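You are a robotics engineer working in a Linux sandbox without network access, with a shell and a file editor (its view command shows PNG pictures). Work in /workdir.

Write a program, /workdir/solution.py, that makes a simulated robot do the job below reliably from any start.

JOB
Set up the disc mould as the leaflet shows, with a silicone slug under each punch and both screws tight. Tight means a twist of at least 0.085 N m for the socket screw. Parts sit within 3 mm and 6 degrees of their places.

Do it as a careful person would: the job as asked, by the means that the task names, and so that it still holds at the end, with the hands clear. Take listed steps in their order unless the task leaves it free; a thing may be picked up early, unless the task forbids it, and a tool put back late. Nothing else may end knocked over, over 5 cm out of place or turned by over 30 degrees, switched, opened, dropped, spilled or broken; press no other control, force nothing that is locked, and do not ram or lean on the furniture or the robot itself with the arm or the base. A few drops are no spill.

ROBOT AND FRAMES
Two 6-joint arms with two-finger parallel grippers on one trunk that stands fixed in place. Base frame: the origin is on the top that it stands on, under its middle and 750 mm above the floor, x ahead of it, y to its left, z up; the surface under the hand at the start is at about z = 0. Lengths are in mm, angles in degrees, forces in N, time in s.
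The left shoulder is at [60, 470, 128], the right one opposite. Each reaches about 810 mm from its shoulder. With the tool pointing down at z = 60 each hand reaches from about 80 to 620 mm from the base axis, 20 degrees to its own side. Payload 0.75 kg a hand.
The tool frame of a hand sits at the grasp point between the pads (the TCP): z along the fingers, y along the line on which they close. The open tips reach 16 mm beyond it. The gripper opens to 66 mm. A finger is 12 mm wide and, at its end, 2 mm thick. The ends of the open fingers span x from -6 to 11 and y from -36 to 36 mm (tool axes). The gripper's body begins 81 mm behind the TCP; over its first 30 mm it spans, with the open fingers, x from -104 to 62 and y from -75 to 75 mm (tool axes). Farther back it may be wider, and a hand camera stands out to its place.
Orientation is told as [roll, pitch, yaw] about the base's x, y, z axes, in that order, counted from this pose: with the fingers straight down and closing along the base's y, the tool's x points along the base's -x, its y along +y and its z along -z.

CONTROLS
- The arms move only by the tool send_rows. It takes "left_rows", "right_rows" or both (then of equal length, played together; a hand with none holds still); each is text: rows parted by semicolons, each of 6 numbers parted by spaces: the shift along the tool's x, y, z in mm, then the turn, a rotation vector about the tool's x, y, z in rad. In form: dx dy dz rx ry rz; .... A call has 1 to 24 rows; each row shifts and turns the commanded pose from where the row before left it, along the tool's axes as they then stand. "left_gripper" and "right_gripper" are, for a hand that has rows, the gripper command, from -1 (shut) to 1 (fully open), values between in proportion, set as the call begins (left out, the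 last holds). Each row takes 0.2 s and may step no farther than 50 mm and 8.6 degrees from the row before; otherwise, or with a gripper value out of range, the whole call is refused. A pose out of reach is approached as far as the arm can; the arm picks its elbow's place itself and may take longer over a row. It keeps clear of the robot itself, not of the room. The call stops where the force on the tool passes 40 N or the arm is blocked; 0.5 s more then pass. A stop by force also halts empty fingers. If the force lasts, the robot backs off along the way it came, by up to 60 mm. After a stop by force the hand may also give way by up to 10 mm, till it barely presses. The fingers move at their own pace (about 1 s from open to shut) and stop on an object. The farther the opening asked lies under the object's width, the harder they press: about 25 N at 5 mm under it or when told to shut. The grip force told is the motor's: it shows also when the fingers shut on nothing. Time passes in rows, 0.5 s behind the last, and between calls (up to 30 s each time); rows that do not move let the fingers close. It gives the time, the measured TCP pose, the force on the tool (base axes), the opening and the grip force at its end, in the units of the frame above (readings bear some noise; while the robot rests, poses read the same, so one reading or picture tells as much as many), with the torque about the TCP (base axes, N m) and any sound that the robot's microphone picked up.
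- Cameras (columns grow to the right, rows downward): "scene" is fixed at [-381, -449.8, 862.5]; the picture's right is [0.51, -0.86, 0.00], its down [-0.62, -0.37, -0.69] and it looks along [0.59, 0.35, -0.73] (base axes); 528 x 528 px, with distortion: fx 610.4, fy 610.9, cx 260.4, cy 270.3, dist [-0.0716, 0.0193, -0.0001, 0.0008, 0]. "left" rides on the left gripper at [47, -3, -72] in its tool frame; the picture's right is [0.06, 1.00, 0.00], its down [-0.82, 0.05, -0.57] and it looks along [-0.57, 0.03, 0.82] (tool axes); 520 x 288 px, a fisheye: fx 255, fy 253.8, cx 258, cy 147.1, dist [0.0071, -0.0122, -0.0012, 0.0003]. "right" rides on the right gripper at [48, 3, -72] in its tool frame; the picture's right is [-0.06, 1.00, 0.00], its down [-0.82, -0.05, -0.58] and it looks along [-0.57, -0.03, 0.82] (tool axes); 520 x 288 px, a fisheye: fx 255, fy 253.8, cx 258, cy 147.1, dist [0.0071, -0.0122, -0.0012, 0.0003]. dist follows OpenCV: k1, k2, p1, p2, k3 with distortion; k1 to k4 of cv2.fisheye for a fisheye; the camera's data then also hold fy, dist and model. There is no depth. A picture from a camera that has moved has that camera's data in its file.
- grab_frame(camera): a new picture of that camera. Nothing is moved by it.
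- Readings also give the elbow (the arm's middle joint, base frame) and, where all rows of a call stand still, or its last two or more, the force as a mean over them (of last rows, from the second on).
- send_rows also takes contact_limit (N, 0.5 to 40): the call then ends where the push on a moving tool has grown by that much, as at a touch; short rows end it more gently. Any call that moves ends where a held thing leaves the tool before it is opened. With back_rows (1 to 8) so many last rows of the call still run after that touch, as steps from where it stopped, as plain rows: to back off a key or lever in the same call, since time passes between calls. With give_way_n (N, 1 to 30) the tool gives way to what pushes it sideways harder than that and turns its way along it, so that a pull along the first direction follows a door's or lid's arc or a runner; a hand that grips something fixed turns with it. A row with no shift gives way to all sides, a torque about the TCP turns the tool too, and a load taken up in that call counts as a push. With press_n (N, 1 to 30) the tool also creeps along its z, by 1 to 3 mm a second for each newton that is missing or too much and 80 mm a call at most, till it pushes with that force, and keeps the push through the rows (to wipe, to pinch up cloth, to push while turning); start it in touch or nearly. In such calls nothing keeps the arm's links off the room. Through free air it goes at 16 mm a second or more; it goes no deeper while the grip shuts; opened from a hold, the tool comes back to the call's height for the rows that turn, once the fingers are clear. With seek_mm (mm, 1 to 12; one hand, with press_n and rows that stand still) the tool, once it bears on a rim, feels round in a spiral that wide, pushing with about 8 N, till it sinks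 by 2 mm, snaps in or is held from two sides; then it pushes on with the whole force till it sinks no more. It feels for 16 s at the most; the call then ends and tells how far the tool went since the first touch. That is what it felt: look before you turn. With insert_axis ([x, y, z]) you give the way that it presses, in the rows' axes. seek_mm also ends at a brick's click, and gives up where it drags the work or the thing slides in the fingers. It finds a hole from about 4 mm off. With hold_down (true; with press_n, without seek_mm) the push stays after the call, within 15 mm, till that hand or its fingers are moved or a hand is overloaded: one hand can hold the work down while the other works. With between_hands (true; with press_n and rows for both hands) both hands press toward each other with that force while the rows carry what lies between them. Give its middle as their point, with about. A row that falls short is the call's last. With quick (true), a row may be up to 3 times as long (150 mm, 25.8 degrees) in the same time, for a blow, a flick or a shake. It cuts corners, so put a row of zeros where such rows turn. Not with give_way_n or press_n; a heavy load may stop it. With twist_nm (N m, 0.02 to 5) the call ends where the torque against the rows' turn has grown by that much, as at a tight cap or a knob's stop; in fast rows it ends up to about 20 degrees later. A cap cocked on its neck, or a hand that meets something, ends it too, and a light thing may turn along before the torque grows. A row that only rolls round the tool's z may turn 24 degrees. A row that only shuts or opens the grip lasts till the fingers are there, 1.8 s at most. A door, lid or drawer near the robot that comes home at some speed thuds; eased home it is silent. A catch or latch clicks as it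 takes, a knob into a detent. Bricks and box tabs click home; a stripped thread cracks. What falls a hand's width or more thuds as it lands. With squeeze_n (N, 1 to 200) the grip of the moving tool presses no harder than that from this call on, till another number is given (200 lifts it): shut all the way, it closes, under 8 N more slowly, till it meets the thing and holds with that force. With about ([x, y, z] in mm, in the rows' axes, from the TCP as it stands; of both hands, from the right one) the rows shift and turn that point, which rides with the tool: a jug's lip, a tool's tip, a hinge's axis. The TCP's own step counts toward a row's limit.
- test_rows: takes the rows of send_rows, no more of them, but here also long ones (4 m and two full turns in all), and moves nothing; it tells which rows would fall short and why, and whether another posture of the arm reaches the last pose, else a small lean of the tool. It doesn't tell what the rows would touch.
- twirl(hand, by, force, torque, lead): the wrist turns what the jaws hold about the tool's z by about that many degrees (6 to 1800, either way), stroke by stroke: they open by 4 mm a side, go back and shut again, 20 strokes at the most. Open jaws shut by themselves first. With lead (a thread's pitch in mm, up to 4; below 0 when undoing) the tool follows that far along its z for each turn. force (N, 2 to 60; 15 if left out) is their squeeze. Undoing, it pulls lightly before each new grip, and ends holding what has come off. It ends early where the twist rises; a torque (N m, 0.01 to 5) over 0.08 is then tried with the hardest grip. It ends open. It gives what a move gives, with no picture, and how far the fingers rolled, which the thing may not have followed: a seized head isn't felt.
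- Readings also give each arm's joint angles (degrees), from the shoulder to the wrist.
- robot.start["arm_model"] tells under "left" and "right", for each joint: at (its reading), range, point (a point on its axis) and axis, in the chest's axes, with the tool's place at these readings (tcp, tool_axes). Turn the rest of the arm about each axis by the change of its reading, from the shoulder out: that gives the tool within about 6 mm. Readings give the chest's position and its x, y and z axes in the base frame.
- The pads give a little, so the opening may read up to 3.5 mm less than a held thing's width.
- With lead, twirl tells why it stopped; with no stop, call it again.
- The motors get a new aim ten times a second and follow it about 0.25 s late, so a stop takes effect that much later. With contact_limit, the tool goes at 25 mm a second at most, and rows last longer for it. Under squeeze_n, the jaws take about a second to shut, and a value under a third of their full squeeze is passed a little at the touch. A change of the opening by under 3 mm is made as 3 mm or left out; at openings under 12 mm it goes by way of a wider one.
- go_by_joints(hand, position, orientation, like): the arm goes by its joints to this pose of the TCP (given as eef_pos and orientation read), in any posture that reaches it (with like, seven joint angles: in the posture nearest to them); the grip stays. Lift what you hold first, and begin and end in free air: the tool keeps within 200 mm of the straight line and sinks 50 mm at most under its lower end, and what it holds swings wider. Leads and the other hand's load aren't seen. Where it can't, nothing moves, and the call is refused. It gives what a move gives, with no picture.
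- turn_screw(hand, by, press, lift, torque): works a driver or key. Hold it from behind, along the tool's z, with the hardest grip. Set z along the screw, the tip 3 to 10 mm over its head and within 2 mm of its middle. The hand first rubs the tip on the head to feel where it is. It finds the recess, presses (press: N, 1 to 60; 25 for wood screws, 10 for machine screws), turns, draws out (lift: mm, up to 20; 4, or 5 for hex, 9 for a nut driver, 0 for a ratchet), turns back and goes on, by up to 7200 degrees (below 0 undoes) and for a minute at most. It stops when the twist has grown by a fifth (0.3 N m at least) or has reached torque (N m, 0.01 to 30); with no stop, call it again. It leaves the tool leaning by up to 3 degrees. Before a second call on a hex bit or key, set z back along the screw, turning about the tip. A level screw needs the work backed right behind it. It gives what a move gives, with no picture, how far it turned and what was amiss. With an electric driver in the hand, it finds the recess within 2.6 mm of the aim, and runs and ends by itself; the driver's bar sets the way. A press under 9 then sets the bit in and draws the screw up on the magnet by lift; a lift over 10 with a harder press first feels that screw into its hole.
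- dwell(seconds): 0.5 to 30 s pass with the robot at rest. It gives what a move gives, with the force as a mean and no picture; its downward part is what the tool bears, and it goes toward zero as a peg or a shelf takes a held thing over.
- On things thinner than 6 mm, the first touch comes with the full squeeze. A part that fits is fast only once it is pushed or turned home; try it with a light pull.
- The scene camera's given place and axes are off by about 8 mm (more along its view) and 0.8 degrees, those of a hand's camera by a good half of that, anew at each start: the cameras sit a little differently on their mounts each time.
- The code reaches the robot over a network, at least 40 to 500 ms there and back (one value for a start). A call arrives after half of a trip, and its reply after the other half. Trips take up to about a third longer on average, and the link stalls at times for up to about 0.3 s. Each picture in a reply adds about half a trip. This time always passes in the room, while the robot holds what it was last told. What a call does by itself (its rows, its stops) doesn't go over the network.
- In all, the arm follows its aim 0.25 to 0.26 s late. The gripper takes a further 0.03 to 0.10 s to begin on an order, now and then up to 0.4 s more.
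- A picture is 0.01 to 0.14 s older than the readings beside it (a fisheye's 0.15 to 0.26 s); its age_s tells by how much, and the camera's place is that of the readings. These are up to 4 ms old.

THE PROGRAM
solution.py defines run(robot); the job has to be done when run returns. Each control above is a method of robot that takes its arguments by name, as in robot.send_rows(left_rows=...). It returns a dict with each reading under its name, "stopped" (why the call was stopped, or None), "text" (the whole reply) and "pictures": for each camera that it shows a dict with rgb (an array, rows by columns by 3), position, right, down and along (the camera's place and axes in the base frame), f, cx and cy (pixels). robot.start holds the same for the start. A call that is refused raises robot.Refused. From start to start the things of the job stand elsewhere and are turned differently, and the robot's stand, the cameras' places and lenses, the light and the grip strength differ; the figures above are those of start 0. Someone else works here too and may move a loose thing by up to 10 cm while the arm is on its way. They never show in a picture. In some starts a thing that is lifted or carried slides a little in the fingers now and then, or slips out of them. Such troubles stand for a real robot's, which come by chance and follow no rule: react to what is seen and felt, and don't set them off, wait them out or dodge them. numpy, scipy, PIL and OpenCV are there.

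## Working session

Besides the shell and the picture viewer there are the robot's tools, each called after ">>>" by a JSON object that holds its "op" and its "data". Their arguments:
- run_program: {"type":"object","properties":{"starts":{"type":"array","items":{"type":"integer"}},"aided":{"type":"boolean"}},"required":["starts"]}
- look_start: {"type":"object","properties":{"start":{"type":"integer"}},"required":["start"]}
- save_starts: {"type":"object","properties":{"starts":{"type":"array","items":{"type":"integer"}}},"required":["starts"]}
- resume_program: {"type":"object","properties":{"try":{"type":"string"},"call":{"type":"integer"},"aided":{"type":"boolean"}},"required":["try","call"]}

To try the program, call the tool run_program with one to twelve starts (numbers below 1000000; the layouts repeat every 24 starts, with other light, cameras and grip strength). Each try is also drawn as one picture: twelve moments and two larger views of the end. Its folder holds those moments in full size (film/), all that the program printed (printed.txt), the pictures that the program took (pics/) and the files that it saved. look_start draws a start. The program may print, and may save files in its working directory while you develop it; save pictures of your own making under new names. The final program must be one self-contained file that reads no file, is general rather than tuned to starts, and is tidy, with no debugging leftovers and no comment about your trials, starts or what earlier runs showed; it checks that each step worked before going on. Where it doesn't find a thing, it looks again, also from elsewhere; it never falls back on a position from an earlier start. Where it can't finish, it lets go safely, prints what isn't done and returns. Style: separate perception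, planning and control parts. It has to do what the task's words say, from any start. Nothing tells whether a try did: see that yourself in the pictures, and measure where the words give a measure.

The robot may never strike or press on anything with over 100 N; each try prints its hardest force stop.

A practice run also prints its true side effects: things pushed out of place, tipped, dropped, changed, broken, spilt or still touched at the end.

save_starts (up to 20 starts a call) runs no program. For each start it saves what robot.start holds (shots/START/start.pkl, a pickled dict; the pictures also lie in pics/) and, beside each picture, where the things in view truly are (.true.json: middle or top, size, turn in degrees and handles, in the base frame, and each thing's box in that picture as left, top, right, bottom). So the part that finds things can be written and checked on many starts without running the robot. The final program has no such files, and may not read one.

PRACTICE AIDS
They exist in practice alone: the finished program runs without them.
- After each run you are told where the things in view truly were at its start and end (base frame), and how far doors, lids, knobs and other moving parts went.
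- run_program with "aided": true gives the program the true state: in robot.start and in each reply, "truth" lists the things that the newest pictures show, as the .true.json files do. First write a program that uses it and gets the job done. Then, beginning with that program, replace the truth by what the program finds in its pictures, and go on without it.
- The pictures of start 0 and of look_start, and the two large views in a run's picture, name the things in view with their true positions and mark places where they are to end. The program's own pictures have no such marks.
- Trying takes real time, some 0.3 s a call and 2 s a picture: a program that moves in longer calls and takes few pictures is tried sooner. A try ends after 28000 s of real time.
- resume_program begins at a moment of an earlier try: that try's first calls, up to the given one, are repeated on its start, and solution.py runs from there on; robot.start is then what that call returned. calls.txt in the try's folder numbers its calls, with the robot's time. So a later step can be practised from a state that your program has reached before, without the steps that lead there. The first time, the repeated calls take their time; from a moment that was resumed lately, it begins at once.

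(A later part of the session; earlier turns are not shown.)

```bash
cd /workdir && cat src/00_head* src/10_shapes* src/34_grasp*
```

```text
"""Sets up the disc mould: inserts, retainer plate, screws, slugs, punches, pillars, press plate, thermometer.

Parts of the file:
  shapes      what the parts and the robot measure
  perception  shapes fitted to the pictures of the hand cameras, and the arms calibrated from them
  planning    kinematics, clearances, choice of grasps and paths
  control     moves, grips and insertions
  job         the leaflet's steps, each one checked

Lengths are in mm. Poses are 4 x 4 matrices; a_b is the pose of frame b in frame a.
"""
import copy
import itertools
from collections import Counter
from dataclasses import dataclass, field

import cv2
import numpy as np
from numpy.linalg import inv, norm
from scipy.spatial.transform import Rotation

UP = np.array([0.0, 0.0, 1.0])
TOOL_DOWN = np.diag([-1.0, 1.0, -1.0])


class Trouble(Exception):
    """A step did not work."""


class Absent(Trouble):
    """A part is not where it was thought to be."""


class Askew(Trouble):
    """A part cannot be set in as it is held."""


class NoSlug(Askew):
    """A punch has sunk too deep."""


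class MouldMoved(Trouble):
    """The mould is not where it was seen before."""


def pose(position=(0, 0, 0), rotation=None):
    matrix = np.eye(4)
    matrix[:3, 3] = position
    if rotation is not None:
        matrix[:3, :3] = rotation
    return matrix


def turn(rotvec):
    return cv2.Rodrigues(np.array(rotvec, float))[0]


def rotvec_of(rotation):
    return Rotation.from_matrix(rotation).as_rotvec()


def flat_pose(x, y, yaw=0.0, z=0.0):
    """An upright pose; yaw in degrees."""
    return pose((x, y, z), turn(UP * np.radians(yaw)))


def yaw_of(matrix):
    return np.degrees(np.arctan2(matrix[1, 0], matrix[0, 0]))


def tilt_of(matrix):
    return np.degrees(np.arccos(np.clip(matrix[2, 2], -1, 1)))


def wrap(degrees, period=360.0):
    return (degrees + period / 2) % period - period / 2


def step_pose(step):
    """The pose of a shift and a rotation vector."""
    return pose(step[:3], turn(step[3:6]))


def step_of(matrix):
    return np.r_[matrix[:3, 3], rotvec_of(matrix[:3, :3])]


def pose_gap(a, b):
    """Shift and turn, in their parent's axes, that take pose b to pose a."""
    return np.r_[a[:3, 3] - b[:3, 3], rotvec_of(a[:3, :3] @ b[:3, :3].T)]


def shifted(matrix, shift):
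    return pose(shift) @ matrix


def carry(matrix, points):
    return np.asarray(points, float) @ matrix[:3, :3].T + matrix[:3, 3]


# ======================================================================================================
# Shapes
# ======================================================================================================

def ring(x, y, z, radius, count):
    """Points and tangents of a level circle."""
    angle = (np.arange(count) + 0.5) * 2 * np.pi / count
    cos, sin, one = np.cos(angle), np.sin(angle), np.ones(count)
    return np.c_[x + radius * cos, y + radius * sin, z * one], np.c_[-sin, cos, 0 * one]


def line(start, end, count):
    """Points and tangents of a straight edge."""
    start, span = np.array(start, float), np.subtract(end, start, dtype=float)
    share = (np.arange(count) + 0.5) / count
    return start + share[:, None] * span, np.tile(span / norm(span), (count, 1))


def join(curves):
    return np.vstack([c[0] for c in curves]), np.vstack([c[1] for c in curves])


def sight_span(start, end, low, high):
    """The shares of sight lines, from start to end, between which one coordinate lies within low..high."""
    run = np.where(np.abs(end - start) < 1e-9, 1e-9, end - start)
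    a, b = (low - start) / run, (high - start) / run
    return np.minimum(a, b), np.maximum(a, b)


@dataclass(frozen=True)
class Round:
    """A turned part, standing on z = 0: cylinders (radius, from z, to z), and the radius of a bore in its top.

    Its rests are the tilts at which it may lie once it has fallen over.
    """
    name: str
    colour: str
    steps: tuple
    bore: float = 0.0
    rests: tuple = ()

    @property
    def height(self):
        return self.steps[-1][2]

    @property
    def radius(self):
        return max(step[0] for step in self.steps)

    def top_edges(self):
        radii = [r for r in (self.steps[-1][0], self.bore) if r]
        return join([ring(0, 0, self.height, r, 24) for r in radii])

    def edges(self, eye):
        """The edges that an eye at this place of the part's frame can see."""
        curves = [ring(0, 0, self.height, self.bore, 36)] if self.bore else []
        bearing, distance = np.arctan2(eye[1], eye[0]), norm(eye[:2])
        for radius, low, high in self.steps:
            count = int(np.clip(4 * radius, 20, 48))
            curves += [ring(0, 0, low, radius, count), ring(0, 0, high, radius, count)]
            if distance > 1.3 * radius:
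                for angle in bearing + np.arccos(radius / distance) * np.array([-1, 1]):
                    x, y = radius * np.cos(angle), radius * np.sin(angle)
                    curves.append(line((x, y, low), (x, y, high), int(np.clip((high - low) / 2.5, 2, 30))))
        points, tangents = join(curves)
        seen = ~self.hides(points, eye, -0.05)
        return points[seen], tangents[seen]

    def hides(self, points, eye, swell):
        hidden = np.zeros(len(points), bool)
        run = (eye - points)[:, :2]
        nearest = -(points[:, :2] * run).sum(1) / ((run ** 2).sum(1) + 1e-9)
        for radius, low, high in self.steps:
            first, last = sight_span(points[:, 2], eye[2], low - swell, high + swell)
            first, last = np.maximum(first, 0), np.minimum(last, 1)
            share = np.clip(nearest, first, np.maximum(first, last))
            hidden |= (first < last) & (norm(points[:, :2] + share[:, None] * run, axis=1) < radius + swell)
        return hidden

    def face(self):
        """Points of the top face."""
        outer = self.steps[-1][0]
        radii = [(outer + self.bore) / 2] if self.bore else [0.3 * outer, 0.65 * outer]
        return join([ring(0, 0, self.height, r, 16) for r in radii])[0]

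    def surround(self, margin):
        """Points of the ground around it."""
        return ring(0, 0, 0, self.radius + margin, 24)[0]

    def skin(self):
        """Points all over it."""
        return np.vstack([ring(0, 0, z, r, 8)[0] for r, low, high in self.steps
                          for z in np.linspace(low, high, int((high - low) / 15) + 2)])

    def distance(self, points):
        out = norm(points[:, :2], axis=1)
        return np.min([np.hypot(np.maximum(out - r, 0), np.maximum(np.maximum(low - points[:, 2], points[:, 2] - high), 0))
                       for r, low, high in self.steps], axis=0)


@dataclass(frozen=True)
class Block:
    """A flat part, lying on z = 0 about its middle, with holes (x, y, radius) in its top."""
    name: str
    colour: str
    length: float
    width: float
    height: float
    holes: tuple = ()
    rests = ()

    def corners(self, z, margin=0.0):
        x, y = self.length / 2 + margin, self.width / 2 + margin
        return np.array([(x, y, z), (-x, y, z), (-x, -y, z), (x, -y, z)])

    def rim(self, z, spacing, margin=0.0):
        corners = self.corners(z, margin)
        return [line(a, b, int(norm(b - a) / spacing) + 1) for a, b in zip(corners, np.roll(corners, -1, 0))]

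    def top_edges(self):
        return join(self.rim(self.height, 8) + [ring(x, y, self.height, r, 16) for x, y, r in self.holes if r > 5])

    def edges(self, eye):
        return join(self.rim(self.height, 3.5)
                    + [ring(x, y, self.height, r, int(np.clip(3.5 * r, 12, 40))) for x, y, r in self.holes])

    def hides(self, points, eye, swell):
        half = np.array([self.length, self.width, self.height]) / 2
        middle = UP * half
        first, last = sight_span(points, eye, middle - half - swell, middle + half + swell)
        return np.maximum(first.max(1), 0) < np.minimum(last.min(1), 1)

    def face(self):
        x, y = np.meshgrid(np.linspace(-0.46, 0.46, 13) * self.length, np.linspace(-0.38, 0.38, 4) * self.width)
        points = np.c_[x.ravel(), y.ravel(), np.full(x.size, self.height)]
        for x, y, radius in self.holes:
            points = points[norm(points[:, :2] - (x, y), axis=1) > radius + 2]
        return points

    def surround(self, margin):
        return join(self.rim(0, 15, margin))[0]

    def skin(self):
        return join(self.rim(0, 20) + self.rim(self.height, 20) + [(self.corners(0), self.corners(0))])[0]

    def distance(self, points):
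        half = np.array([self.length, self.width, self.height]) / 2
        return norm(np.maximum(np.abs(points - UP * half) - half, 0), axis=1)


@dataclass(frozen=True)
class Stack:
    """Things that are put together and seen as one."""
    members: tuple

    def edges(self, eye):
        curves = []
        for member in self.members:
            points, tangents = member.shape.edges(carry(inv(member.pose), eye))
            points, tangents = carry(member.pose, points), tangents @ member.pose[:3, :3].T
            seen = ~hidden_by([other for other in self.members if other is not member], points, eye)
            curves.append((points[seen], tangents[seen]))
        return join(curves)


def hidden_by(things, points, eye, swell=0.7):
    hidden = np.zeros(len(points), bool)
    for thing in things:
        own = inv(thing.pose)
        hidden |= thing.shape.hides(carry(own, points), carry(own, eye), swell)
    return hidden


def holes(places, radius, shift=0.0):
    return tuple((x + shift, y, radius) for x, y in places)


# Places in the bolster's frame; its x runs toward the thermometer's end.
POCKETS = ((-48.0, 0.0), (-12.0, 0.0), (24.0, 0.0))
SCREW_HOLES = ((-80.0, -13.0), (56.0, 13.0))
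PILLAR_HOLES = ((-80.0, 13.0), (56.0, -13.0))
THERMOMETER_HOLE = (88.0, 0.0)
PLATE_MIDDLE = (-12.0, 0.0)

BOLSTER = Block("bolster", "steel", 200.0, 66.0, 28.0, holes(POCKETS, 15.2) + holes(PILLAR_HOLES, 6.1)
                + holes(SCREW_HOLES, 2.6) + holes([THERMOMETER_HOLE], 3.0))
RETAINER = Block("retainer plate", "red", 160.0, 50.0, 12.0, holes(POCKETS, 12.9, 12) + holes(PILLAR_HOLES, 6.6, 12)
                 + holes(SCREW_HOLES, 3.4, 12))
PRESS_PLATE = Block("press plate", "blue", 160.0, 50.0, 12.0, holes(PILLAR_HOLES, 6.8, 12))
RACK = Block("rack", "beige", 240.0, 40.0, 26.0)
INSERT = Round("insert", "steel", ((14.75, 0.0, 18.3), (12.25, 18.3, 39.6)), bore=9.0, rests=(90, 180))
SLUG = Round("slug", "white", ((8.3, 1.0, 10.3),), rests=(90,))
PUNCH = Round("punch", "brass", ((8.4, 0.0, 16.0), (11.95, 16.0, 26.7)), rests=(76, 180))
SCREW = Round("screw", "black", ((2.5, 0.0, 19.0), (4.65, 19.0, 26.0)), rests=(83, 180))
PILLAR = Round("pillar", "steel", ((5.85, 0.0, 79.3),), rests=(90,))
THERMOMETER = Round("thermometer", "white", ((2.9, 0.0, 37.5), (14.6, 37.5, 46.5)), rests=(73, 90, 180))
KEY_STAND = Block("key's stand", "beige", 60.0, 45.0, 18.0)
KEY_ROOM = Block("hex key", "black", 130.0, 50.0, 23.0)
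RACK_SLOTS = ((SCREW, -99.5, 13.0), (SCREW, -57.5, 13.0), (PILLAR, -10.0, 4.0), (PILLAR, 40.0, 4.0),
              (THERMOMETER, 98.0, 4.0))
RACKED = (SCREW, PILLAR, THERMOMETER)
BORE_BOTTOM, SLUG_THICKNESS, SLUG_TOP_RADIUS = 20.0, 11.0, 7.6
LEAFLET_WIDTH, LEAFLET_HEIGHT, LEAFLET_LEAN = 400.0, 300.0, 22.0

# The point of the tool, between the fingertips, at which parts are gripped.
PINCH = np.array([3.0, 0.0, 15.5])


class Fingers:
    """The fingers in the tool's frame. Their y is counted outward from the half opening."""

    TIP_NEAR = np.array([8.47, 0.22, 16.7])
    TIP_FAR = np.array([-1.52, -0.09, 15.76])
    ROOT_FAR = np.array([-21.83, 5.59, -40.0])
    BACK_NEAR = np.array([17.15, 22.87, -30.0])

    def __init__(self, opening):
        self.opening = opening

    def both(self, points):
        return [np.multiply(points, (1, side, 1)) + (0, side * self.opening / 2, 0) for side in (-1, 1)]

    def edges(self, eye):
        curves = []
        for near, far, root, back in self.both([self.TIP_NEAR, self.TIP_FAR, self.ROOT_FAR, self.BACK_NEAR]):
            curves += [line(0.85 * near + 0.15 * far, 0.15 * near + 0.85 * far, 8), line(far, root, 30),
                       line(near, 0.4 * near + 0.6 * back, 24)]
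        return join(curves)

    def outlines(self):
        """For each finger, its outline from the back over the tip to the root."""
        near, far, root, back = self.TIP_NEAR, self.TIP_FAR, self.ROOT_FAR, self.BACK_NEAR
        return self.both([back, (back + near) / 2, near, far, (far + root) / 2, root, 1.3 * root - 0.3 * far])


@dataclass(eq=False)
class Thing:
    """A shape at a pose."""
    shape: object
    pose: np.ndarray

    @property
    def place(self):
        return self.pose[:3, 3]

    @property
    def middle(self):
        return carry(self.pose, UP * self.shape.height / 2)

    @property
    def fallen(self):
        return tilt_of(self.pose) > 45

    def seen_from(self, frame):
        return Thing(self.shape, inv(frame) @ self.pose)


def tilted(shape, middle, yaw, tilt):
    """The pose of a part with its middle at this place, and its top tilted toward this yaw."""
    return flat_pose(*middle[:2], yaw, middle[2]) @ pose(rotation=turn((0, np.radians(tilt), 0))) @ pose(-UP * shape.height / 2)


def resting(shape, place, yaw, tilt):
    """The pose of a part that rests on the bench with its middle over this place."""
    if not tilt:
        return flat_pose(*place[:2], yaw)
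    sunk = tilted(shape, (*place[:2], 0), yaw, tilt)
    return shifted(sunk, -UP * carry(sunk, [(r, 0, z) for r, low, high in shape.steps for z in (low, high)])[:, 2].min())


def rest_of(shape, matrix):
    """The middle, yaw and tilt of the nearest pose in which a part can rest. A turned part that stands has no yaw."""
    tilt = min((0, *shape.rests), key=lambda rest: abs(rest - tilt_of(matrix)))
    lies = np.degrees(np.arctan2(matrix[1, 2], matrix[0, 2])) if tilt % 180 else 0.0
    return Thing(shape, matrix).middle, yaw_of(matrix) if isinstance(shape, Block) else lies, tilt


def at_rest(shape, matrix):
    return tilted(shape, *rest_of(shape, matrix))


def on_bench(shape, matrix):
    return resting(shape, *rest_of(shape, matrix))


# ======================================================================================================
# Planning: grasps, strokes and views
# ======================================================================================================

@dataclass(frozen=True)
class Handling:
    """How a kind of part is taken. A lean is the fingers' angle against the part's axis, in degrees."""
    side: str              # the hand that is tried first
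    grip: float            # how high over the part's foot the pads hold it
    depth: float           # how far the fingertips reach past that
    leans: tuple           # the least and the greatest lean with which it can be set in
    best_lean: float = 0.0
    slack: float = 8.0     # how much wider than the part the fingers open to let go


HANDLING = {
    INSERT: Handling("left", 29.0, 5.0, (-24, 24)),
    RETAINER: Handling("left", 7.5, 4.0, (-24, 24)),
    PRESS_PLATE: Handling("left", 7.5, 4.0, (-24, 24)),
    SCREW: Handling("right", 22.5, 4.0, (-48, 32), slack=16.0),
    SLUG: Handling("right", 8.5, 2.0, (-8, 8)),
    PUNCH: Handling("right", 20.0, 5.0, (-32, 32)),
    PILLAR: Handling("right", 58.0, 5.0, (-48, 32)),
    THERMOMETER: Handling("right", 41.0, 6.0, (-48, 32), best_lean=16.0),
}
WIDEST_OPENING, OPENING_ROOM = 66.0, 18.0
HOVER, LIFT = 26.0, 42.0
MOST_LEAN = 52.5
SCREW_HOME, SCREW_PITCH, SCREW_GRIP, TURNING_OPENING = 20.0, 1.0, 22.8, 20.0


@dataclass(frozen=True)
class Seat:
    """A part's place in the bolster's frame, with the heights of its foot at the hole's rim and at home."""
    shape: object
    place: tuple
    rim: float
    home: float
    fall: float = 0.0   # how far above home the fingers have to let go

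    def at(self, height):
        return flat_pose(*self.place, 0, height)

    def opens_in(self, member):
        """Whether the hole's rim lies in the top of this member of the mould."""
        rim = carry(inv(member.pose), [(*self.place, self.rim)])
        return abs(rim[0, 2] - member.shape.height) < 1 and member.shape.distance(rim)[0] < 1


def grip_on(shape, lean):
    """The tool's pose on a part, in the part's frame, and the part's width between the fingers."""
    handling = HANDLING[shape]
    height = handling.grip if abs(lean) < 60 else np.mean(max(shape.steps)[1:])
    width = shape.width if isinstance(shape, Block) else 2 * max(r for r, low, high in shape.steps if low <= height <= high)
    return tool_at(UP * height, 0, lean) @ pose(UP * handling.depth - PINCH), width


def lean_of(tool_part):
    return np.degrees(np.arctan2(-tool_part[0, 2], -tool_part[2, 2]))


def overhang(shape, tool_part):
    """How far a part reaches up between the fingers."""
    return PINCH[2] - carry(tool_part, shape.skin())[:, 2].min()


def spins_of(shape, tilt=0.0):
    """The turns about its own axis at which a part that rests at this tilt can be gripped."""
    return np.arange(0.0, 360.0, 180.0 if isinstance(shape, Block) or 45 < tilt < 135 else 15.0)


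def tilts_of(shape):
    """The tilts at which a part can be put down, the most upright first."""
    return shape.rests if shape in RACKED else (0, *shape.rests)


@dataclass(frozen=True)
class Grasp:
    part: Thing
    side: str
    lean: float
    spin: float

    def frame(self, part_pose):
        """The part's pose, turned about its axis so that the fingers close along its y."""
        return part_pose @ flat_pose(0, 0, self.spin)

    def tool(self, part_pose):
        """The tool's pose, raised where the fingertips would meet the bench."""
        tool = self.frame(part_pose) @ grip_on(self.part.shape, self.lean)[0]
        lowest = carry(tool, [Fingers.TIP_NEAR, Fingers.TIP_FAR])[:, 2].min()
        return shifted(tool, UP * max(min(part_pose[2, 3], 0) + 0.6 - lowest, 0))

    def resembles(self, other):
        return (self.part is other.part and self.side == other.side and abs(self.lean - other.lean) < 10
                and abs(wrap(self.spin - other.spin)) < 35)


def raised(tool, rises):
    return [shifted(tool, UP * rise) for rise in rises]


def drawn_back(tool, distance):
    return tool @ pose(-UP * distance)


def strain(space, tools):
    """How ill a tool pose, and the ones near it that follow, suit the arm; infinite where they will not do."""
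    if 180 - tilt_of(tools[0]) > MOST_LEAN or space.arm.margin(space.arm.joints(tools[0])) < 0:
        return np.inf
    postures, gaps = space.postures(tools)
    if gaps.min() < 0.5 or np.abs(postures - postures[0]).max() > 60:
        return np.inf
    _, _, elbow, forearm, pitch, roll = postures[0]
    return (20 / (gaps.min() + 1) + (forearm / 25) ** 2 + abs(roll) / 70 + (max(50 - elbow, 0) / 12) ** 2
            + (max(40 - pitch, 0) / 12) ** 2 + 4 / (1 + min(space.arm.margin(joints) for joints in postures)))


def plan_seating(bench, side, seat, tool_part, width):
    """The strain and the spin of the easiest way to hold a part, which has this pose in the hand, into its seat."""
    handling = HANDLING[seat.shape]
    if not handling.leans[0] - 6 < lean_of(tool_part) < handling.leans[1] + 6:
        return np.inf, None
    space = Space(side, bench.things(), min(width + handling.slack, WIDEST_OPENING))
    depth, goal = seat.rim - seat.home - seat.fall, bench.mould.pose @ seat.at(seat.home + seat.fall)
    return min((strain(space, raised(goal @ flat_pose(0, 0, spin) @ inv(tool_part), (0, depth + 8, depth + HOVER))), spin)
               for spin in spins_of(seat.shape))


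def seating_costs(bench, side, seat):
    """For each lean, how ill it suits the seat."""
    handling, costs = HANDLING[seat.shape], {}
    for lean in range(handling.leans[0], handling.leans[1] + 1, 8):
        part_tool, width = grip_on(seat.shape, lean)
        costs[lean] = abs(lean - handling.best_lean) / 6 + plan_seating(bench, side, seat, inv(part_tool), width)[0]
    return costs


def resting_costs(bench, side, seat):
    """For each lean, how ill it suits putting the part down upright."""
    most = 176 if seat.shape.rests else 40
    return {lean: min((tilt / 8 + abs(abs(lean) - tilt) / 12 for tilt in tilts_of(seat.shape)
                       if abs(abs(lean) - tilt) < MOST_LEAN - 4), default=np.inf) for lean in range(-most, most + 1, 8)}


def easiest_grasp(bench, side, parts, lean_costs, obstacles, failed):
    best = (np.inf, None)
    for (lean, cost), part in itertools.product(sorted(lean_costs.items(), key=lambda pair: pair[1]), parts):
        if cost >= best[0]:
            break
        part_pose, (part_tool, width) = bench.pose_of(part), grip_on(part.shape, lean)
        space = Space(side, bench.things(without=part) + obstacles, min(width + OPENING_ROOM, WIDEST_OPENING))
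        back = overhang(part.shape, inv(part_tool)) + HOVER
        for spin in spins_of(part.shape, tilt_of(part_pose)):
            grasp = Grasp(part, side, lean, spin)
            tool = grasp.tool(part_pose)
            total = (cost + 30 * sum(grasp.resembles(other) for other in failed)
                     + strain(space, raised(tool, (0, LIFT / 2, LIFT)) + [drawn_back(tool, way) for way in (12, back)]))
            best = min(best, (total, grasp), key=lambda option: option[0])
    return best[1]


def plan_grasp(bench, seat, parts, failed):
    """The easiest grasp on any of these parts that also suits the seat, or else one to put the part down better.

    It keeps off the hex key, and off grasps like those that have failed, if it can.
    """
    sides = sorted(SIDES, key=lambda side: side != HANDLING[seat.shape].side)
    for obstacles, costs, side in itertools.product(([bench.key] * bool(bench.key), []), (seating_costs, resting_costs), sides):
        grasp = easiest_grasp(bench, side, parts, costs(bench, side, seat), obstacles, failed)
        if grasp:
            return grasp
    raise Trouble(f"no grasp suits the {seat.shape.name}")


def plan_rest(bench, side, held):
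    """A pose on a free part of the bench in which the held part can be put down, as upright as may be.

    A part that has to lie is laid with its foot away from the arm, since it can be taken up best from there.
    """
    space = Space(side, bench.things() + [bench.key] * bool(bench.key), min(held.width + OPENING_ROOM, WIDEST_OPENING), held)
    spots = np.array([(x, y, 8.0) for x in range(40, 341, 20) for y in range(-360, 361, 20)])
    room = np.min([thing.shape.distance(carry(inv(thing.pose), spots)) for thing in space.obstacles], axis=0)
    inward = (space.arm.shoulder - spots)[:, :2]
    order = np.argsort(3 * np.maximum(np.abs(norm(inward, axis=1) - 345) - 35, 0) + 0.1 * norm(spots - bench.mould.place, axis=1)
                       - 3 * np.minimum(room, held.shape.height / 2 + 50 + 50 * isinstance(held.shape, Block)))
    for tilt, spot in itertools.product(tilts_of(held.shape), order[:60:4]):
        lying, bearing = 45 < tilt < 135, np.degrees(np.arctan2(inward[spot, 1], inward[spot, 0]))
        options = [(resting(held.shape, spots[spot], bearing + aside, tilt) @ flat_pose(0, 0, spin), lying * abs(aside) / 15)
                   for aside in range(-180, 180, 15) for spin in (0, 180)[:1 + lying]]
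        cost, rest = min(((bias + strain(space, raised(rest @ inv(held.pose), (8, HOVER + 8))), rest) for rest, bias in options),
                         key=lambda option: option[0])
        if np.isfinite(cost):
            return rest
    raise Trouble(f"there is no place to put the {held.shape.name} down")


def turning_pose(foot, heading):
    """The tool's pose with the fingertips around the head of a screw whose foot is here."""
    return tool_at(foot + UP * SCREW_GRIP, heading) @ pose(-PINCH)


def plan_strokes(obstacles, foot):
    """The arm, and the first and the last heading, of the longest clockwise stroke around a screw."""
    options = []
    for side in SIDES:
        space = Space(side, obstacles, TURNING_OPENING)
        reach = (foot - space.arm.shoulder)[:2]
        headings = np.degrees(np.arctan2(reach[1], reach[0])) + np.arange(-150.0, 151.0, 10.0)
        postures, low = space.postures([turning_pose(foot + 3 * UP, heading) for heading in headings])
        _, high = space.postures([turning_pose(foot + HOVER * UP, heading) for heading in headings])
        for free, run in itertools.groupby(range(len(headings)), lambda k: low[k] > 3.0 and high[k] > 8):
            run = list(run)
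            if free and len(run) > 8:
                spare = max(1, (len(run) - 25) // 2)
                first, last = headings[run[-1 - spare]], headings[run[spare]]
                options.append((first - last - 8 * max(60 - postures[0][2], 0) - norm(reach) / 10, side, first, last))
    if not options:
        raise Trouble("there is no room to turn the screw")
    return max(options)[1:]


PARK = np.array([35.0, -8.0, 100.0, 0.0, 112.0, 0.0])
NEAR_VIEW, FAR_VIEW = np.array([0, -8, 105, 0, 112, 0.0]), np.array([0, 6, 83, 0, 103, 0.0])
SURVEY = {"left": [NEAR_VIEW + WAIST * waist for waist in (35, 62, 87, 112)]
          + [FAR_VIEW + WAIST * waist for waist in (96, 81, 66, 51)],
          "right": [NEAR_VIEW + WAIST * waist for waist in (10, 35, 65, 95)]
          + [FAR_VIEW + WAIST * waist for waist in (90, 74, 58, 42)]}


def bearing_to(arm, place):
    return np.degrees(np.arctan2(place[1] - arm.shoulder[1], place[0] - arm.shoulder[0]))


def views_of(arm, place):
    """Tool poses that show a place on the bench from near by, and from different sides."""
    bearing = bearing_to(arm, place)
    outward = flat_pose(0, 0, bearing)[:3, 0]
    return [tool_at(place * (1, 1, 0) - back * outward + height * UP, bearing + aside * arm.sign, lean)
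            for aside, back, height, lean in ((0, 60, 140, 0), (-50, 40, 120, 0), (45, 30, 120, 5), (0, 70, 110, 20))]


def views_over(arm, point):
    """Tool poses that show a point of the mould from close by: from above, and from both sides."""
    return [tool_at(point + UP * 42, bearing_to(arm, point) + aside, lean) @ pose((0, shift, 0) - PINCH)
            for aside, lean, shift in ((0, -6, 0), (0, 0, 48), (0, 0, -48), (70, -4, 0))]
```

```bash
cd /workdir && cat src/30_kin* src/32_plan* src/26_bench*
```

```text
# ======================================================================================================
# Planning: kinematics
# ======================================================================================================

SIDES = ("left", "right")
WAIST, SHOULDER, ELBOW, FOREARM, PITCH, ROLL = np.eye(6)


class Arm:
    """Kinematics of one arm. Joints, in degrees: waist, shoulder, elbow, forearm roll, wrist pitch, wrist roll."""

    UPPER = np.array([59.55, 0.0, 300.0])
    FOREARM = 300.0
    HAND = 199.7
    LOW = np.array([-170.0, -100.0, 22.0, -100.0, 12.0, -171.0])
    HIGH = np.array([170.0, 66.0, 165.0, 100.0, 122.0, 171.0])

    def __init__(self, side):
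        self.sign = 1 if side == "right" else -1
        self.shoulder = np.array([60.0, -470.0 * self.sign, 128.0])

    def chain(self, joints):
        """The joints' axes, a point on each, and the tool's pose."""
        s = self.sign
        local_axes = ((0, 0, s), (0, 1, 0), (0, 1, 0), (s, 0, 0), (0, 1, 0), (s, 0, 0))
        links = ((0, 0, 0), self.UPPER, (self.FOREARM, 0, 0), (0, 0, 0), (0, 0, 0), (self.HAND, 0, 0))
        rotation, point, axes, points = np.eye(3), self.shoulder, [], []
        for angle, axis, link in zip(np.radians(joints - np.array([0, 0, 90, 0, 0, 0])), local_axes, links):
            axes.append(rotation @ axis)
            points.append(point)
            rotation = rotation @ turn(np.multiply(axis, angle))
            point = point + rotation @ link
        return np.array(axes), np.array(points), pose(point, rotation @ turn((0, np.pi / 2, 0)))

    def tool(self, joints):
        return self.chain(joints)[2]

    def jacobian(self, joints, point=None):
        """Shift of a point on the tool and turn of the tool, per degree of each joint."""
        axes, points, tool = self.chain(joints)
        point = tool[:3, 3] if point is None else point
        return np.radians(np.vstack([np.cross(axes, point - points).T, axes.T]))

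    def joints(self, tool):
        """Joints for a tool pose, with the elbow up and the wrist bent down; stretched where out of reach."""
        wrist = tool[:3, 3] - self.HAND * tool[:3, 2] - self.shoulder
        azimuth = np.arctan2(wrist[1], wrist[0])
        upper, span = norm(self.UPPER), norm(wrist)
        at_shoulder = np.arccos(np.clip((upper ** 2 + span ** 2 - self.FOREARM ** 2) / (2 * upper * span), -1, 1))
        at_elbow = np.arccos(np.clip((upper ** 2 + self.FOREARM ** 2 - span ** 2) / (2 * upper * self.FOREARM), -1, 1))
        crank = np.arctan2(self.UPPER[0], self.UPPER[2])
        shoulder = np.pi / 2 - np.arcsin(wrist[2] / span) - at_shoulder - crank
        elbow = np.pi - at_elbow + crank
        forearm = turn(UP * azimuth) @ turn((0, shoulder + elbow - np.pi / 2, 0))
        m = forearm.T @ tool[:3, :3] @ turn((0, -np.pi / 2, 0))
        wrist_joints = (self.sign * np.arctan2(m[1, 0], -m[2, 0]), np.arccos(np.clip(m[0, 0], -1, 1)),
                        self.sign * np.arctan2(m[0, 1], m[0, 2]))
        return np.degrees(np.r_[self.sign * azimuth, shoulder, elbow, wrist_joints])

    def margin(self, joints):
        """Degrees to the nearest joint limit."""
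        return min((joints - self.LOW).min(), (self.HIGH - joints).min())

    def overhang(self, joints):
        """How far the top of the upper arm leans out behind the shoulder, away from the bench's middle."""
        return -self.UPPER[2] * np.sin(np.radians(joints[1])) * np.sin(np.radians(joints[0]))

    def between(self, start, end, pace=38.0):
        """Joints on the way from start to end, near enough to each other for one row each, slower at both ends."""
        samples = [self.tool(start + (end - start) * share) for share in np.linspace(0, 1, 5)]
        gaps = np.array([pose_gap(a, b) for a, b in zip(samples, samples[1:])])
        count = int(4 * max(norm(gaps[:, :3], axis=1).max(), 290 * norm(gaps[:, 3:], axis=1).max()) / pace) + 1
        shares = np.r_[0.4, np.arange(1, count), count - 0.4, count] / count
        return [start + (end - start) * share for share in shares]


def tool_at(place, heading, lean=0.0):
    """The tool's pose with its camera facing this way, and its fingers leaning forward; in degrees."""
    return pose(place, turn(UP * np.radians(heading)) @ turn((0, -np.radians(lean), 0)) @ TOOL_DOWN)


def steering(slopes, shift, yaw=None):
    """The turns of waist, shoulder and one wrist joint that make a small shift; with the roll, also a small yaw."""
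    axes, roll = ([0, 1, 2], []) if yaw is None else ([0, 1, 2, 5], [5])
    joints = max(([0, 1, wrist, *roll] for wrist in (3, 4)), key=lambda set_: abs(np.linalg.det(slopes[np.ix_(axes, set_)])))
    turns = np.zeros(6)
    turns[joints] = np.linalg.solve(slopes[np.ix_(axes, joints)], np.r_[shift, 0, 0, yaw or 0][axes])
    return turns


# ======================================================================================================
# Planning: clearances and paths
# ======================================================================================================

# Balls (x, y, z, radius) that cover the gripper, in the tool's frame; a finger's y counts from the half opening.
FINGER_BALLS = np.array([(0.5, 1, 14.5, 1.8), (6.5, 1, 14.5, 1.8), (-1, 2.5, 8, 3), (7, 2.5, 8, 3), (-3, 4.5, 0, 4.5),
                         (7, 4.5, 0, 4.5), (-5, 7, -10, 7), (8, 7, -10, 7), (-9, 11, -25, 11), (8, 11, -25, 11),
                         (-12, 13, -45, 16), (12, 13, -45, 16), (0, 13, -62, 20)], float)
BODY_BALLS = np.array([(0, y, -85, 26) for y in (-62, -31, 0, 31, 62)]
                      + [(x, y, z, 30) for x, z in ((-95, -117), (-68, -122)) for y in (-10, 10)]
                      + [(-35, 0, -115, 32), (48, 0, -82, 19), (0, 0, -120, 40), (0, 0, -160, 40), (0, 0, -200, 42)], float)
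LINK_RADIUS = 38.0
MOST_OVERHANG = {"left": 150.0, "right": 48.0}

MAST = (Thing(Round("mast", "grey", ((51.0, 0.0, 42.0), (37.0, 42.0, 102.0))), pose()),
        Thing(Round("pole", "grey", ((21.0, 0.0, 600.0),)), pose((-3, 0, 95), turn((0, np.radians(-18), 0)))))
ARM_FOOT = Round("arm's foot", "black", ((108.0, 0.0, 72.0), (50.0, 72.0, 150.0)))


class Space:
    """The room that one hand has among obstacles, with its fingers so far open and perhaps a thing in them."""

    def __init__(self, side, obstacles, opening, held=None):
        self.side, self.arm = side, Arm(side)
        self.obstacles = [*obstacles, *MAST, Thing(ARM_FOOT, pose(self.arm.shoulder * (1, 1, 0)))]
        fingers = FINGER_BALLS + (0, opening / 2, 0, 0)
        self.balls = np.vstack([fingers, fingers * (1, -1, 1, 1), BODY_BALLS])
        if held is not None:
            skin = carry(held.pose, held.shape.skin())
            self.balls = np.vstack([self.balls, np.c_[skin, np.full(len(skin), 4.0)]])

    def clearance(self, postures):
        """For each posture, the least gap to anything. Past a joint limit it is below zero."""
        centres, limits = [], []
        for joints in postures:
            _, points, tool = self.arm.chain(joints)
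            forearm = points[2] + np.linspace(0, 0.85, 6)[:, None] * (points[4] - points[2])
            centres.append(np.vstack([carry(tool, self.balls[:, :3]), forearm]))
            limits.append(min(5 * self.arm.margin(joints), MOST_OVERHANG[self.side] - self.arm.overhang(joints)))
        centres, radii = np.array(centres), np.r_[self.balls[:, 3], np.full(6, LINK_RADIUS)]
        gaps = centres[..., 2] + np.where(radii > 10, 0, 6)
        flat = centres.reshape(-1, 3)
        for thing in self.obstacles:
            gaps = np.minimum(gaps, thing.shape.distance(carry(inv(thing.pose), flat)).reshape(gaps.shape))
        limits = np.array(limits)
        return np.minimum((gaps - radii).min(1), np.where(limits < 0, limits, np.inf))

    def postures(self, tools):
        """Joints for tool poses, and their clearances; out of reach they are far below zero."""
        postures = [self.arm.joints(tool) for tool in tools]
        reached = [norm(pose_gap(self.arm.tool(joints), tool)[:3]) < 0.5 for joints, tool in zip(postures, tools)]
        return np.array(postures), np.where(reached, self.clearance(postures), -100.0)

    def passable(self, start, end, slack):
        """Whether the way keeps its distance; near its ends, as much as these ends have will do."""
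        count = int(np.abs((end - start) / (3, 3, 3, 8, 6, 10)).max()) + 3
        gaps = self.clearance(np.linspace(start, end, count))
        steps = np.arange(count)
        return np.all(gaps >= np.minimum(slack, np.minimum(gaps[0] + 2 * steps, gaps[-1] + 2 * steps[::-1]) - 1.5))

    def stations(self, start, end):
        """Postures that a path from start to end may go by, the shortest detours first."""
        over = [self.arm.joints(shifted(self.arm.tool(joints), shift + UP * rise))
                for joints in (start, (start + end) / 2, end) for rise in (35, 80, 130)
                for shift in [0 * UP, *ring(0, 0, 0, 0.8 * rise, 6)[0]]]
        high = [np.array([waist, shoulder, elbow, 0, pitch, roll])
                for waist in (start[0], (start[0] + end[0]) / 2, end[0], 40, 65)
                for shoulder, elbow, pitch in ((-8, 100, 105), (-8, 85, 110), (5, 85, 100))
                for roll in (start[5], (start[5] + end[5]) / 2, end[5])]
        options = np.array(over + high)
        options = options[self.clearance(options) > 20]
        return sorted(options, key=lambda via: effort(start, via) + effort(via, end))

    def path(self, start, end):
        """Stations in joint space after the start."""
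        for slack in (20.0, 8.0):
            if self.passable(start, end, slack):
                return [end]
            stations = self.stations(start, end)
            outward, inward = [], []
            for via in stations:
                leaves, arrives = self.passable(start, via, slack), self.passable(via, end, slack)
                if leaves and arrives:
                    return [via, end]
                outward += [via] * bool(leaves)
                inward += [via] * bool(arrives)
            for first, second in sorted(itertools.product(outward[:12], inward[:12]), key=lambda pair: effort(*pair)):
                if self.passable(first, second, slack):
                    return [first, second, end]
        raise Trouble(f"the {self.side} arm finds no free way")


def effort(start, end):
    return norm((end - start) * (1, 1, 1, 0.4, 0.5, 0.15))


# ======================================================================================================
# Perception: what lies where
# ======================================================================================================

HELD_SPREAD = spread((0.7, 0.3, 0.5), (0.8, 2.0, 1))
SLID_SPREAD = spread((3.0, 0.5, 4.0), (2, 8, 3))
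SLIDES = [step_pose((x, 0, z, 0, np.radians(pivot), 0)) for x in (-4, 0, 4) for z in (-3, 0, 3, 7) for pivot in (-10, 0, 10)]
COCKINGS = [pose()] + [pose(rotation=turn(axis)) for axis in ring(0, 0, 0, np.radians(9), 5)[0]]


@dataclass(eq=False)
class Holder(Thing):
    """The mould or the rack, with what stands in it. Members are in its frame, and the first is its own body."""
    members: list

    @property
    def whole(self):
        return Stack(tuple(self.members))


@dataclass(eq=False)
class Held(Thing):
    """A thing in the tool's frame. Fits start from its anchor, so that their errors do not add up."""
    anchor: np.ndarray
    width: float


def upright(matrix, level=None):
    return flat_pose(*matrix[:2, 3], yaw_of(matrix), matrix[2, 3] if level is None else level)


def within(picture, camera, thing):
    """The share of a thing's top that lies in the picture, and not too far off."""
    points = carry(inv(camera) @ thing.pose, thing.shape.face())
    return np.mean(picture.shows(picture.project(points)) & (norm(points, axis=1) < 420))


def shows_ring_in_bore(picture, camera_insert, radius, height):
    """How clearly a picture shows a ring that lies down in an insert's bore, from 0 to 1."""
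    eye, (points, tangents) = inv(camera_insert)[:3, 3], ring(0, 0, height, radius, 48)
    at_mouth = points + (eye - points) * (INSERT.height - height) / (eye[2] - height)
    seen = (norm(at_mouth[:, :2], axis=1) < INSERT.bore - 1) & picture.shows(picture.project(carry(camera_insert, points)))
    if seen.sum() < 8:
        return 0.0
    pixels, normals = pixels_and_normals(picture, camera_insert, points[seen], tangents[seen])
    offsets, strength = picture.edges_across(pixels, normals, 3)
    return (strength * np.exp(-0.5 * offsets ** 2)).max(1).mean()


class Bench:
    """The things on the bench, as the pictures have shown them."""

    def __init__(self, calibration):
        self.calibration = calibration
        self.mould = self.rack = self.leaflet = self.key = None
        self.slots = [Thing(shape, pose((x, 0, z))) for shape, x, z in RACK_SLOTS]
        self.racked = [Thing(RACK, pose()), *self.slots]
        self.loose = []
        self.mirages = []
        self.missed_at = None

    def things(self, without=None):
        """Everything that is known, in the base frame."""
        joined = [Thing(member.shape, holder.pose @ member.pose) for holder in (self.mould, self.rack) if holder
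                  for member in holder.members if without not in (holder, member)]
        return joined + [thing for thing in (*self.loose, self.leaflet) if thing and thing is not without]

    def blockers(self, camera, without=None):
        return [thing.seen_from(camera) for thing in (*self.things(without), *MAST)]

    def pose_of(self, part):
        return at_rest(part.shape, self.rack.pose @ part.pose if part in self.racked else part.pose)

    def spares(self, shape):
        return [part for part in self.loose + (self.racked if self.rack else []) if part.shape is shape]

    def forget(self, part):
        for known in (self.racked, self.loose):
            if part in known:
                known.remove(part)

    def refute(self, part):
        """Forgets a part that a close look has not borne out. What is refuted twice is not believed again."""
        self.mirages.append(Thing(part.shape, self.pose_of(part)))
        self.missed_at = self.mirages[-1].middle
        self.forget(part)

    def is_mirage(self, thing):
        return sum(old.shape is thing.shape and old.fallen == thing.fallen and norm(old.middle - thing.middle) < 10
                   for old in self.mirages) > 1

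    def fits_of(self, thing, pictures):
        """For each picture that should show a thing, its fit there."""
        pairs = []
        for picture in pictures:
            camera = self.calibration.camera(picture)
            if within(picture, camera, thing) > 0.4:
                blockers = self.blockers(camera, thing)
                fit = fit_resting(picture, camera, thing, spread((4, 4, 2), (0.6, 0.6, 5 if thing.fallen else 2)), star(4, 3),
                                  COARSE[1:], blockers, thing.whole if isinstance(thing, Holder) else None)
                if not looks_like(picture, thing.shape, fit.pose, blockers, thing.fallen):
                    fit.score = min(fit.score, 0.3)
                pairs += [(picture, fit)] * bool(fit.seen > 0.3)
        return pairs

    def candidates(self, shape, pictures, fallen=False, least_support=0.04):
        """Things of one shape that are not known yet, those that most pictures agree on first."""
        found, others = [], [*self.things(), *MAST]
        for picture in pictures:
            camera = self.calibration.camera(picture)
            fits = find_loose(picture, camera, shape, others)
            if fallen and shape.rests:
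                fits += find_fallen(picture, camera, shape, others + [self.key] * bool(self.key))
            for fit in fits:
                seen = on_bench(shape, camera @ fit.pose)
                found += ([Holder(RACK, seen @ flat_pose(0, 0, half), self.racked) for half in (0, 180)] if shape is RACK
                          else [Thing(shape, seen)])
        distinct = [a for k, a in enumerate(found) if not self.is_mirage(a)
                    and not any(norm(pose_gap(a.pose, b.pose) * (1, 1, 1, 9, 9, 9)) < 5 for b in found[:k])]
        support = {thing: sum(fit.seen ** 2 * (fit.score - 0.5) for _, fit in self.fits_of(thing, pictures))
                   for thing in distinct}
        ranked = []
        for thing in sorted(distinct, key=lambda thing: -support[thing]):
            apart = max(18, shape.height / 2)
            if support[thing] > least_support and all(norm(thing.middle - other.middle) > apart for other in ranked):
                ranked.append(thing)
        note('cands', shape.name, [(t.middle[:2].round().tolist(), round(tilt_of(t.pose)), round(yaw_of(t.pose)), round(float(support[t]), 2)) for t in ranked])  #DEV
        return ranked

    def learn_from(self, thing, pictures):
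        """Calibrates the arms on a flat thing."""
        for picture, fit in self.fits_of(thing, pictures):
            if fit.score > (0.6 if thing is self.rack else 0.75) and fit.seen > 0.45:
                self.calibration.add(picture, fit, thing)

    def find_mould(self, pictures):
        """Finds the bolster with arms that are not calibrated yet, and takes a first calibration from it."""
        sightings = [(picture, fit) for picture in pictures
                     for fit in find_loose(picture, self.calibration.camera(picture), BOLSTER, list(MAST), rough=True)]
        sightings.sort(key=lambda pair: -pair[1].seen * (pair[1].score - 0.65))
        mould, chosen = None, {}
        for picture, fit in sightings:
            seen = upright(self.calibration.camera(picture) @ fit.pose, 0.0)
            note('bolster', picture.side, '%.2f %.2f' % (fit.score, fit.seen), seen[:2, 3], round(yaw_of(seen)))  #DEV
            mould = mould or Holder(BOLSTER, seen, [Thing(BOLSTER, pose())])
            if abs(wrap(yaw_of(seen) - yaw_of(mould.pose))) < 15 and norm(seen[:3, 3] - mould.place) < 70:
                chosen.setdefault(picture.side, (picture, fit))
        if len(chosen) < len(self.calibration.arms):
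            return False
        self.mould = mould
        for picture, fit in chosen.values():
            self.calibration.add(picture, fit, mould)
        return True

    def find_mould_again(self, pictures):
        """Finds the mould, with all that is in it, by its uppermost plate."""
        plate = [member for member in self.mould.members if isinstance(member.shape, Block)][-1]
        best = (0.08, None)
        for picture in pictures:
            camera = self.calibration.camera(picture)
            for guess in Overhead(picture, camera, plate.place[2] + plate.shape.height, 2.5).matches(plate.shape, 2):
                for half in (0, 180):
                    fit = fit_shape(picture, self.mould.whole, inv(camera) @ guess @ flat_pose(0, 0, half) @ inv(plate.pose),
                                    spread((4, 4, 2), (0.6, 0.6, 3)), COARSE[1:])
                    best = max(best, (fit.seen * (fit.score - 0.6), camera @ fit.pose), key=lambda option: option[0])
        if best[1] is not None:
            self.mould.pose = upright(best[1], 0.0)
        return best[1] is not None

    def find_leaflet(self, pictures):
        self.leaflet = None
        self.leaflet = fit_leaflet(np.vstack([paper_rim(p, self.calibration.camera(p), self.things()) for p in pictures]))

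    def find_rack(self, pictures):
        """Looks for the rack, unless the pictures bear out its known place or do not show that."""
        if self.rack is None or max((fit.score for _, fit in self.fits_of(self.rack, pictures)), default=1) < 0.55:
            self.rack = None
            self.rack = next(iter(self.candidates(RACK, pictures)), None)

    def find_in_rack(self, shape, pictures):
        """Looks into the rack's slots for this shape that are thought to be empty."""
        self.find_rack(pictures)
        for slot in self.slots:
            if self.rack and slot.shape is shape and slot not in self.racked:
                self.racked.append(slot)
                part = Thing(shape, self.pose_of(slot))
                seen = [self.see_spare(picture, slot) is not None for picture in pictures
                        if within(picture, self.calibration.camera(picture), part) > 0.9]
                if self.is_mirage(part) or sum(seen) < max(len(seen) / 2, 1):
                    self.racked.remove(slot)

    def find_spares(self, shape, count, pictures, **options):
        """Makes up the known parts of a shape to this count, as far as the pictures show more."""
        missing = count - len(self.spares(shape))
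        if missing > 0:
            self.loose += self.candidates(shape, pictures, **options)[:missing]

    def find_key(self, pictures):
        for stand in self.candidates(KEY_STAND, pictures)[:1]:
            self.key = Thing(KEY_ROOM, stand.pose)

    def see_holder(self, picture, holder, blockers=(), guess=None):
        """The pose at which a picture shows the mould or the rack; None if it is not near its place.

        Its known place follows if it has been pushed.
        """
        camera = self.calibration.camera(picture)
        guess = inv(camera) @ (holder.pose if guess is None else guess)
        fit = fit_around(picture, holder.whole, guess, spread((2, 2, 2.5), (0.35, 0.35, 0.5)),
                         [pose(UP * z) for z in (0, -3, 3)], COARSE[2:], blockers)
        if fit.score < 0.6 and fit.seen > 0.12:
            fit = fit_around(picture, holder.whole, guess, spread((5, 5, 2.5), (0.35, 0.35, 2.5)), star(7), COARSE, blockers)
        note('  group %s %.2f %.2f' % (holder.shape.name, fit.score, fit.seen), step_of(inv(guess) @ fit.pose) * DEG)  #DEV
        if fit.score < 0.55 or fit.seen < 0.12:
            return None
        seen = camera @ fit.pose
        if norm(pose_gap(seen, holder.pose) * (1, 1, 0, 0, 0, 80)) > 2.5:
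            holder.pose = upright(seen, 0.0)
        return seen

    def see_member(self, picture, mould, member, blockers=(), rise=0.0, cocked=False):
        """The fit, in the mould's frame, of a part that is in it. It may stand higher by up to rise, or be cocked."""
        camera_mould = inv(self.calibration.camera(picture)) @ mould
        others = [*blockers, *(Thing(m.shape, camera_mould @ m.pose) for m in self.mould.members if m is not member)]
        tilt = 5.0 if cocked else 0.05 + rise / 12
        covariance = spread((1.5, 1.5, rise / 3) if cocked else (0.4, 0.4, 0.2 + rise / 3), (tilt, tilt, 0.5))
        offsets = [pose(UP * z) @ cocking for z in np.arange(0, rise + 1, 3) for cocking in (COCKINGS if cocked else [pose()])]
        fit = fit_around(picture, member.shape, camera_mould @ member.pose, covariance, offsets, FINE[1:], others)
        if rise and not has_its_colour(picture, member.shape, fit.pose, others):
            fit.score = min(fit.score, 0.3)
        fit.pose = inv(camera_mould) @ fit.pose
        return fit

    def see_slug(self, picture, mould, slug):
        """Above zero if a picture shows the top of a slug down in its insert, below zero if it shows the bare bottom."""
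        insert = min((m for m in self.mould.members if m.shape is INSERT), key=lambda m: norm(m.place - slug.place))
        camera_insert = inv(self.calibration.camera(picture)) @ mould @ self.see_member(picture, mould, insert).pose
        eye = inv(camera_insert)[:3, 3] - UP * INSERT.height
        if norm(eye[:2]) > 0.5 * eye[2]:
            return 0.0
        return (shows_ring_in_bore(picture, camera_insert, SLUG_TOP_RADIUS, BORE_BOTTOM + SLUG_THICKNESS)
                - shows_ring_in_bore(picture, camera_insert, INSERT.bore, BORE_BOTTOM))

    def see_mould_with(self, picture, member):
        """The mould's pose in a picture, whether this part is in it or not; None if it is not near its place."""
        filled = self.see_holder(picture, Holder(BOLSTER, self.mould.pose, self.mould.members + [member]))
        return self.see_holder(picture, self.mould) if filled is None else filled

    def judge(self, picture, mould, member, expected):
        """1 if a picture shows a part at home in the mould, -1 if it shows that it is not, and else 0."""
        if member.shape is SLUG:
            evidence = self.see_slug(picture, mould, member)
            note('  judge slug %.2f' % evidence)  #DEV
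            return int(evidence > 0.1) - int(evidence < -0.15)
        fit = self.see_member(picture, mould, member, rise=5.0)
        off = abs(fit.pose[2, 3] - member.place[2])
        note('  judge %.2f %.2f' % (fit.score, fit.seen), pose_gap(fit.pose, member.pose) * DEG)  #DEV
        if fit.seen < 0.25:
            return 0
        return int(fit.score > (0.55 if expected else 0.68) and off < 3) - int(fit.score < 0.52 or off > 4)

    def see_spare(self, picture, part, guess=None):
        """Where a picture shows a part that is still to be set in; None if it is not near its place or the guess."""
        camera, reach = self.calibration.camera(picture), 6.0 if guess is None else 2.0
        if guess is None and part in self.racked:
            rack = self.see_holder(picture, self.rack)
            if rack is not None:
                guess, reach = at_rest(part.shape, rack @ part.pose), 2.0
        thing = Thing(part.shape, self.pose_of(part) if guess is None else guess)
        blockers, flat = self.blockers(camera, part), isinstance(part.shape, Block)
        fit = fit_resting(picture, camera, thing, spread((reach, reach, 2 if flat else 0.3), (0.3, 0.3, 3)), star(reach),
                          COARSE if reach > 3 else FINE, blockers)
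        note('  spare %s %.2f %.2f' % (part.shape.name, fit.score, fit.seen), pose_gap(camera @ fit.pose, thing.pose) * DEG)  #DEV
        coloured = any(has_its_colour(picture, part.shape, fit.pose, blockers, fallen) for fallen in (thing.fallen, True))
        return at_rest(part.shape, camera @ fit.pose) if fit.score > 0.5 and coloured else None

    def see_held(self, picture, held):
        """Updates a held part's pose in the tool's frame. Returns the fit's score."""
        mount = self.calibration.mount(picture.side)
        guess, pinch = inv(mount) @ held.anchor, inv(held.anchor) @ pose(PINCH)
        fit = fit_shape(picture, held.shape, guess, spread_in(pinch, HELD_SPREAD), FINE[1:])
        slid = fit_around(picture, held.shape, guess, spread_in(pinch, SLID_SPREAD),
                          [pinch @ slide @ inv(pinch) for slide in SLIDES])
        note('  held %.2f %.2f' % (fit.score, fit.seen), step_of(inv(pinch) @ inv(guess) @ fit.pose @ pinch) * DEG, 'slid %.2f' % slid.score, step_of(inv(pinch) @ inv(guess) @ slid.pose @ pinch) * DEG, picture.opening)  #DEV
        if slid.score > fit.score + (0.3 if held.shape is SLUG else 0.18):
            fit, held.anchor = slid, mount @ slid.pose
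        held.pose = mount @ fit.pose
        return fit.score
```

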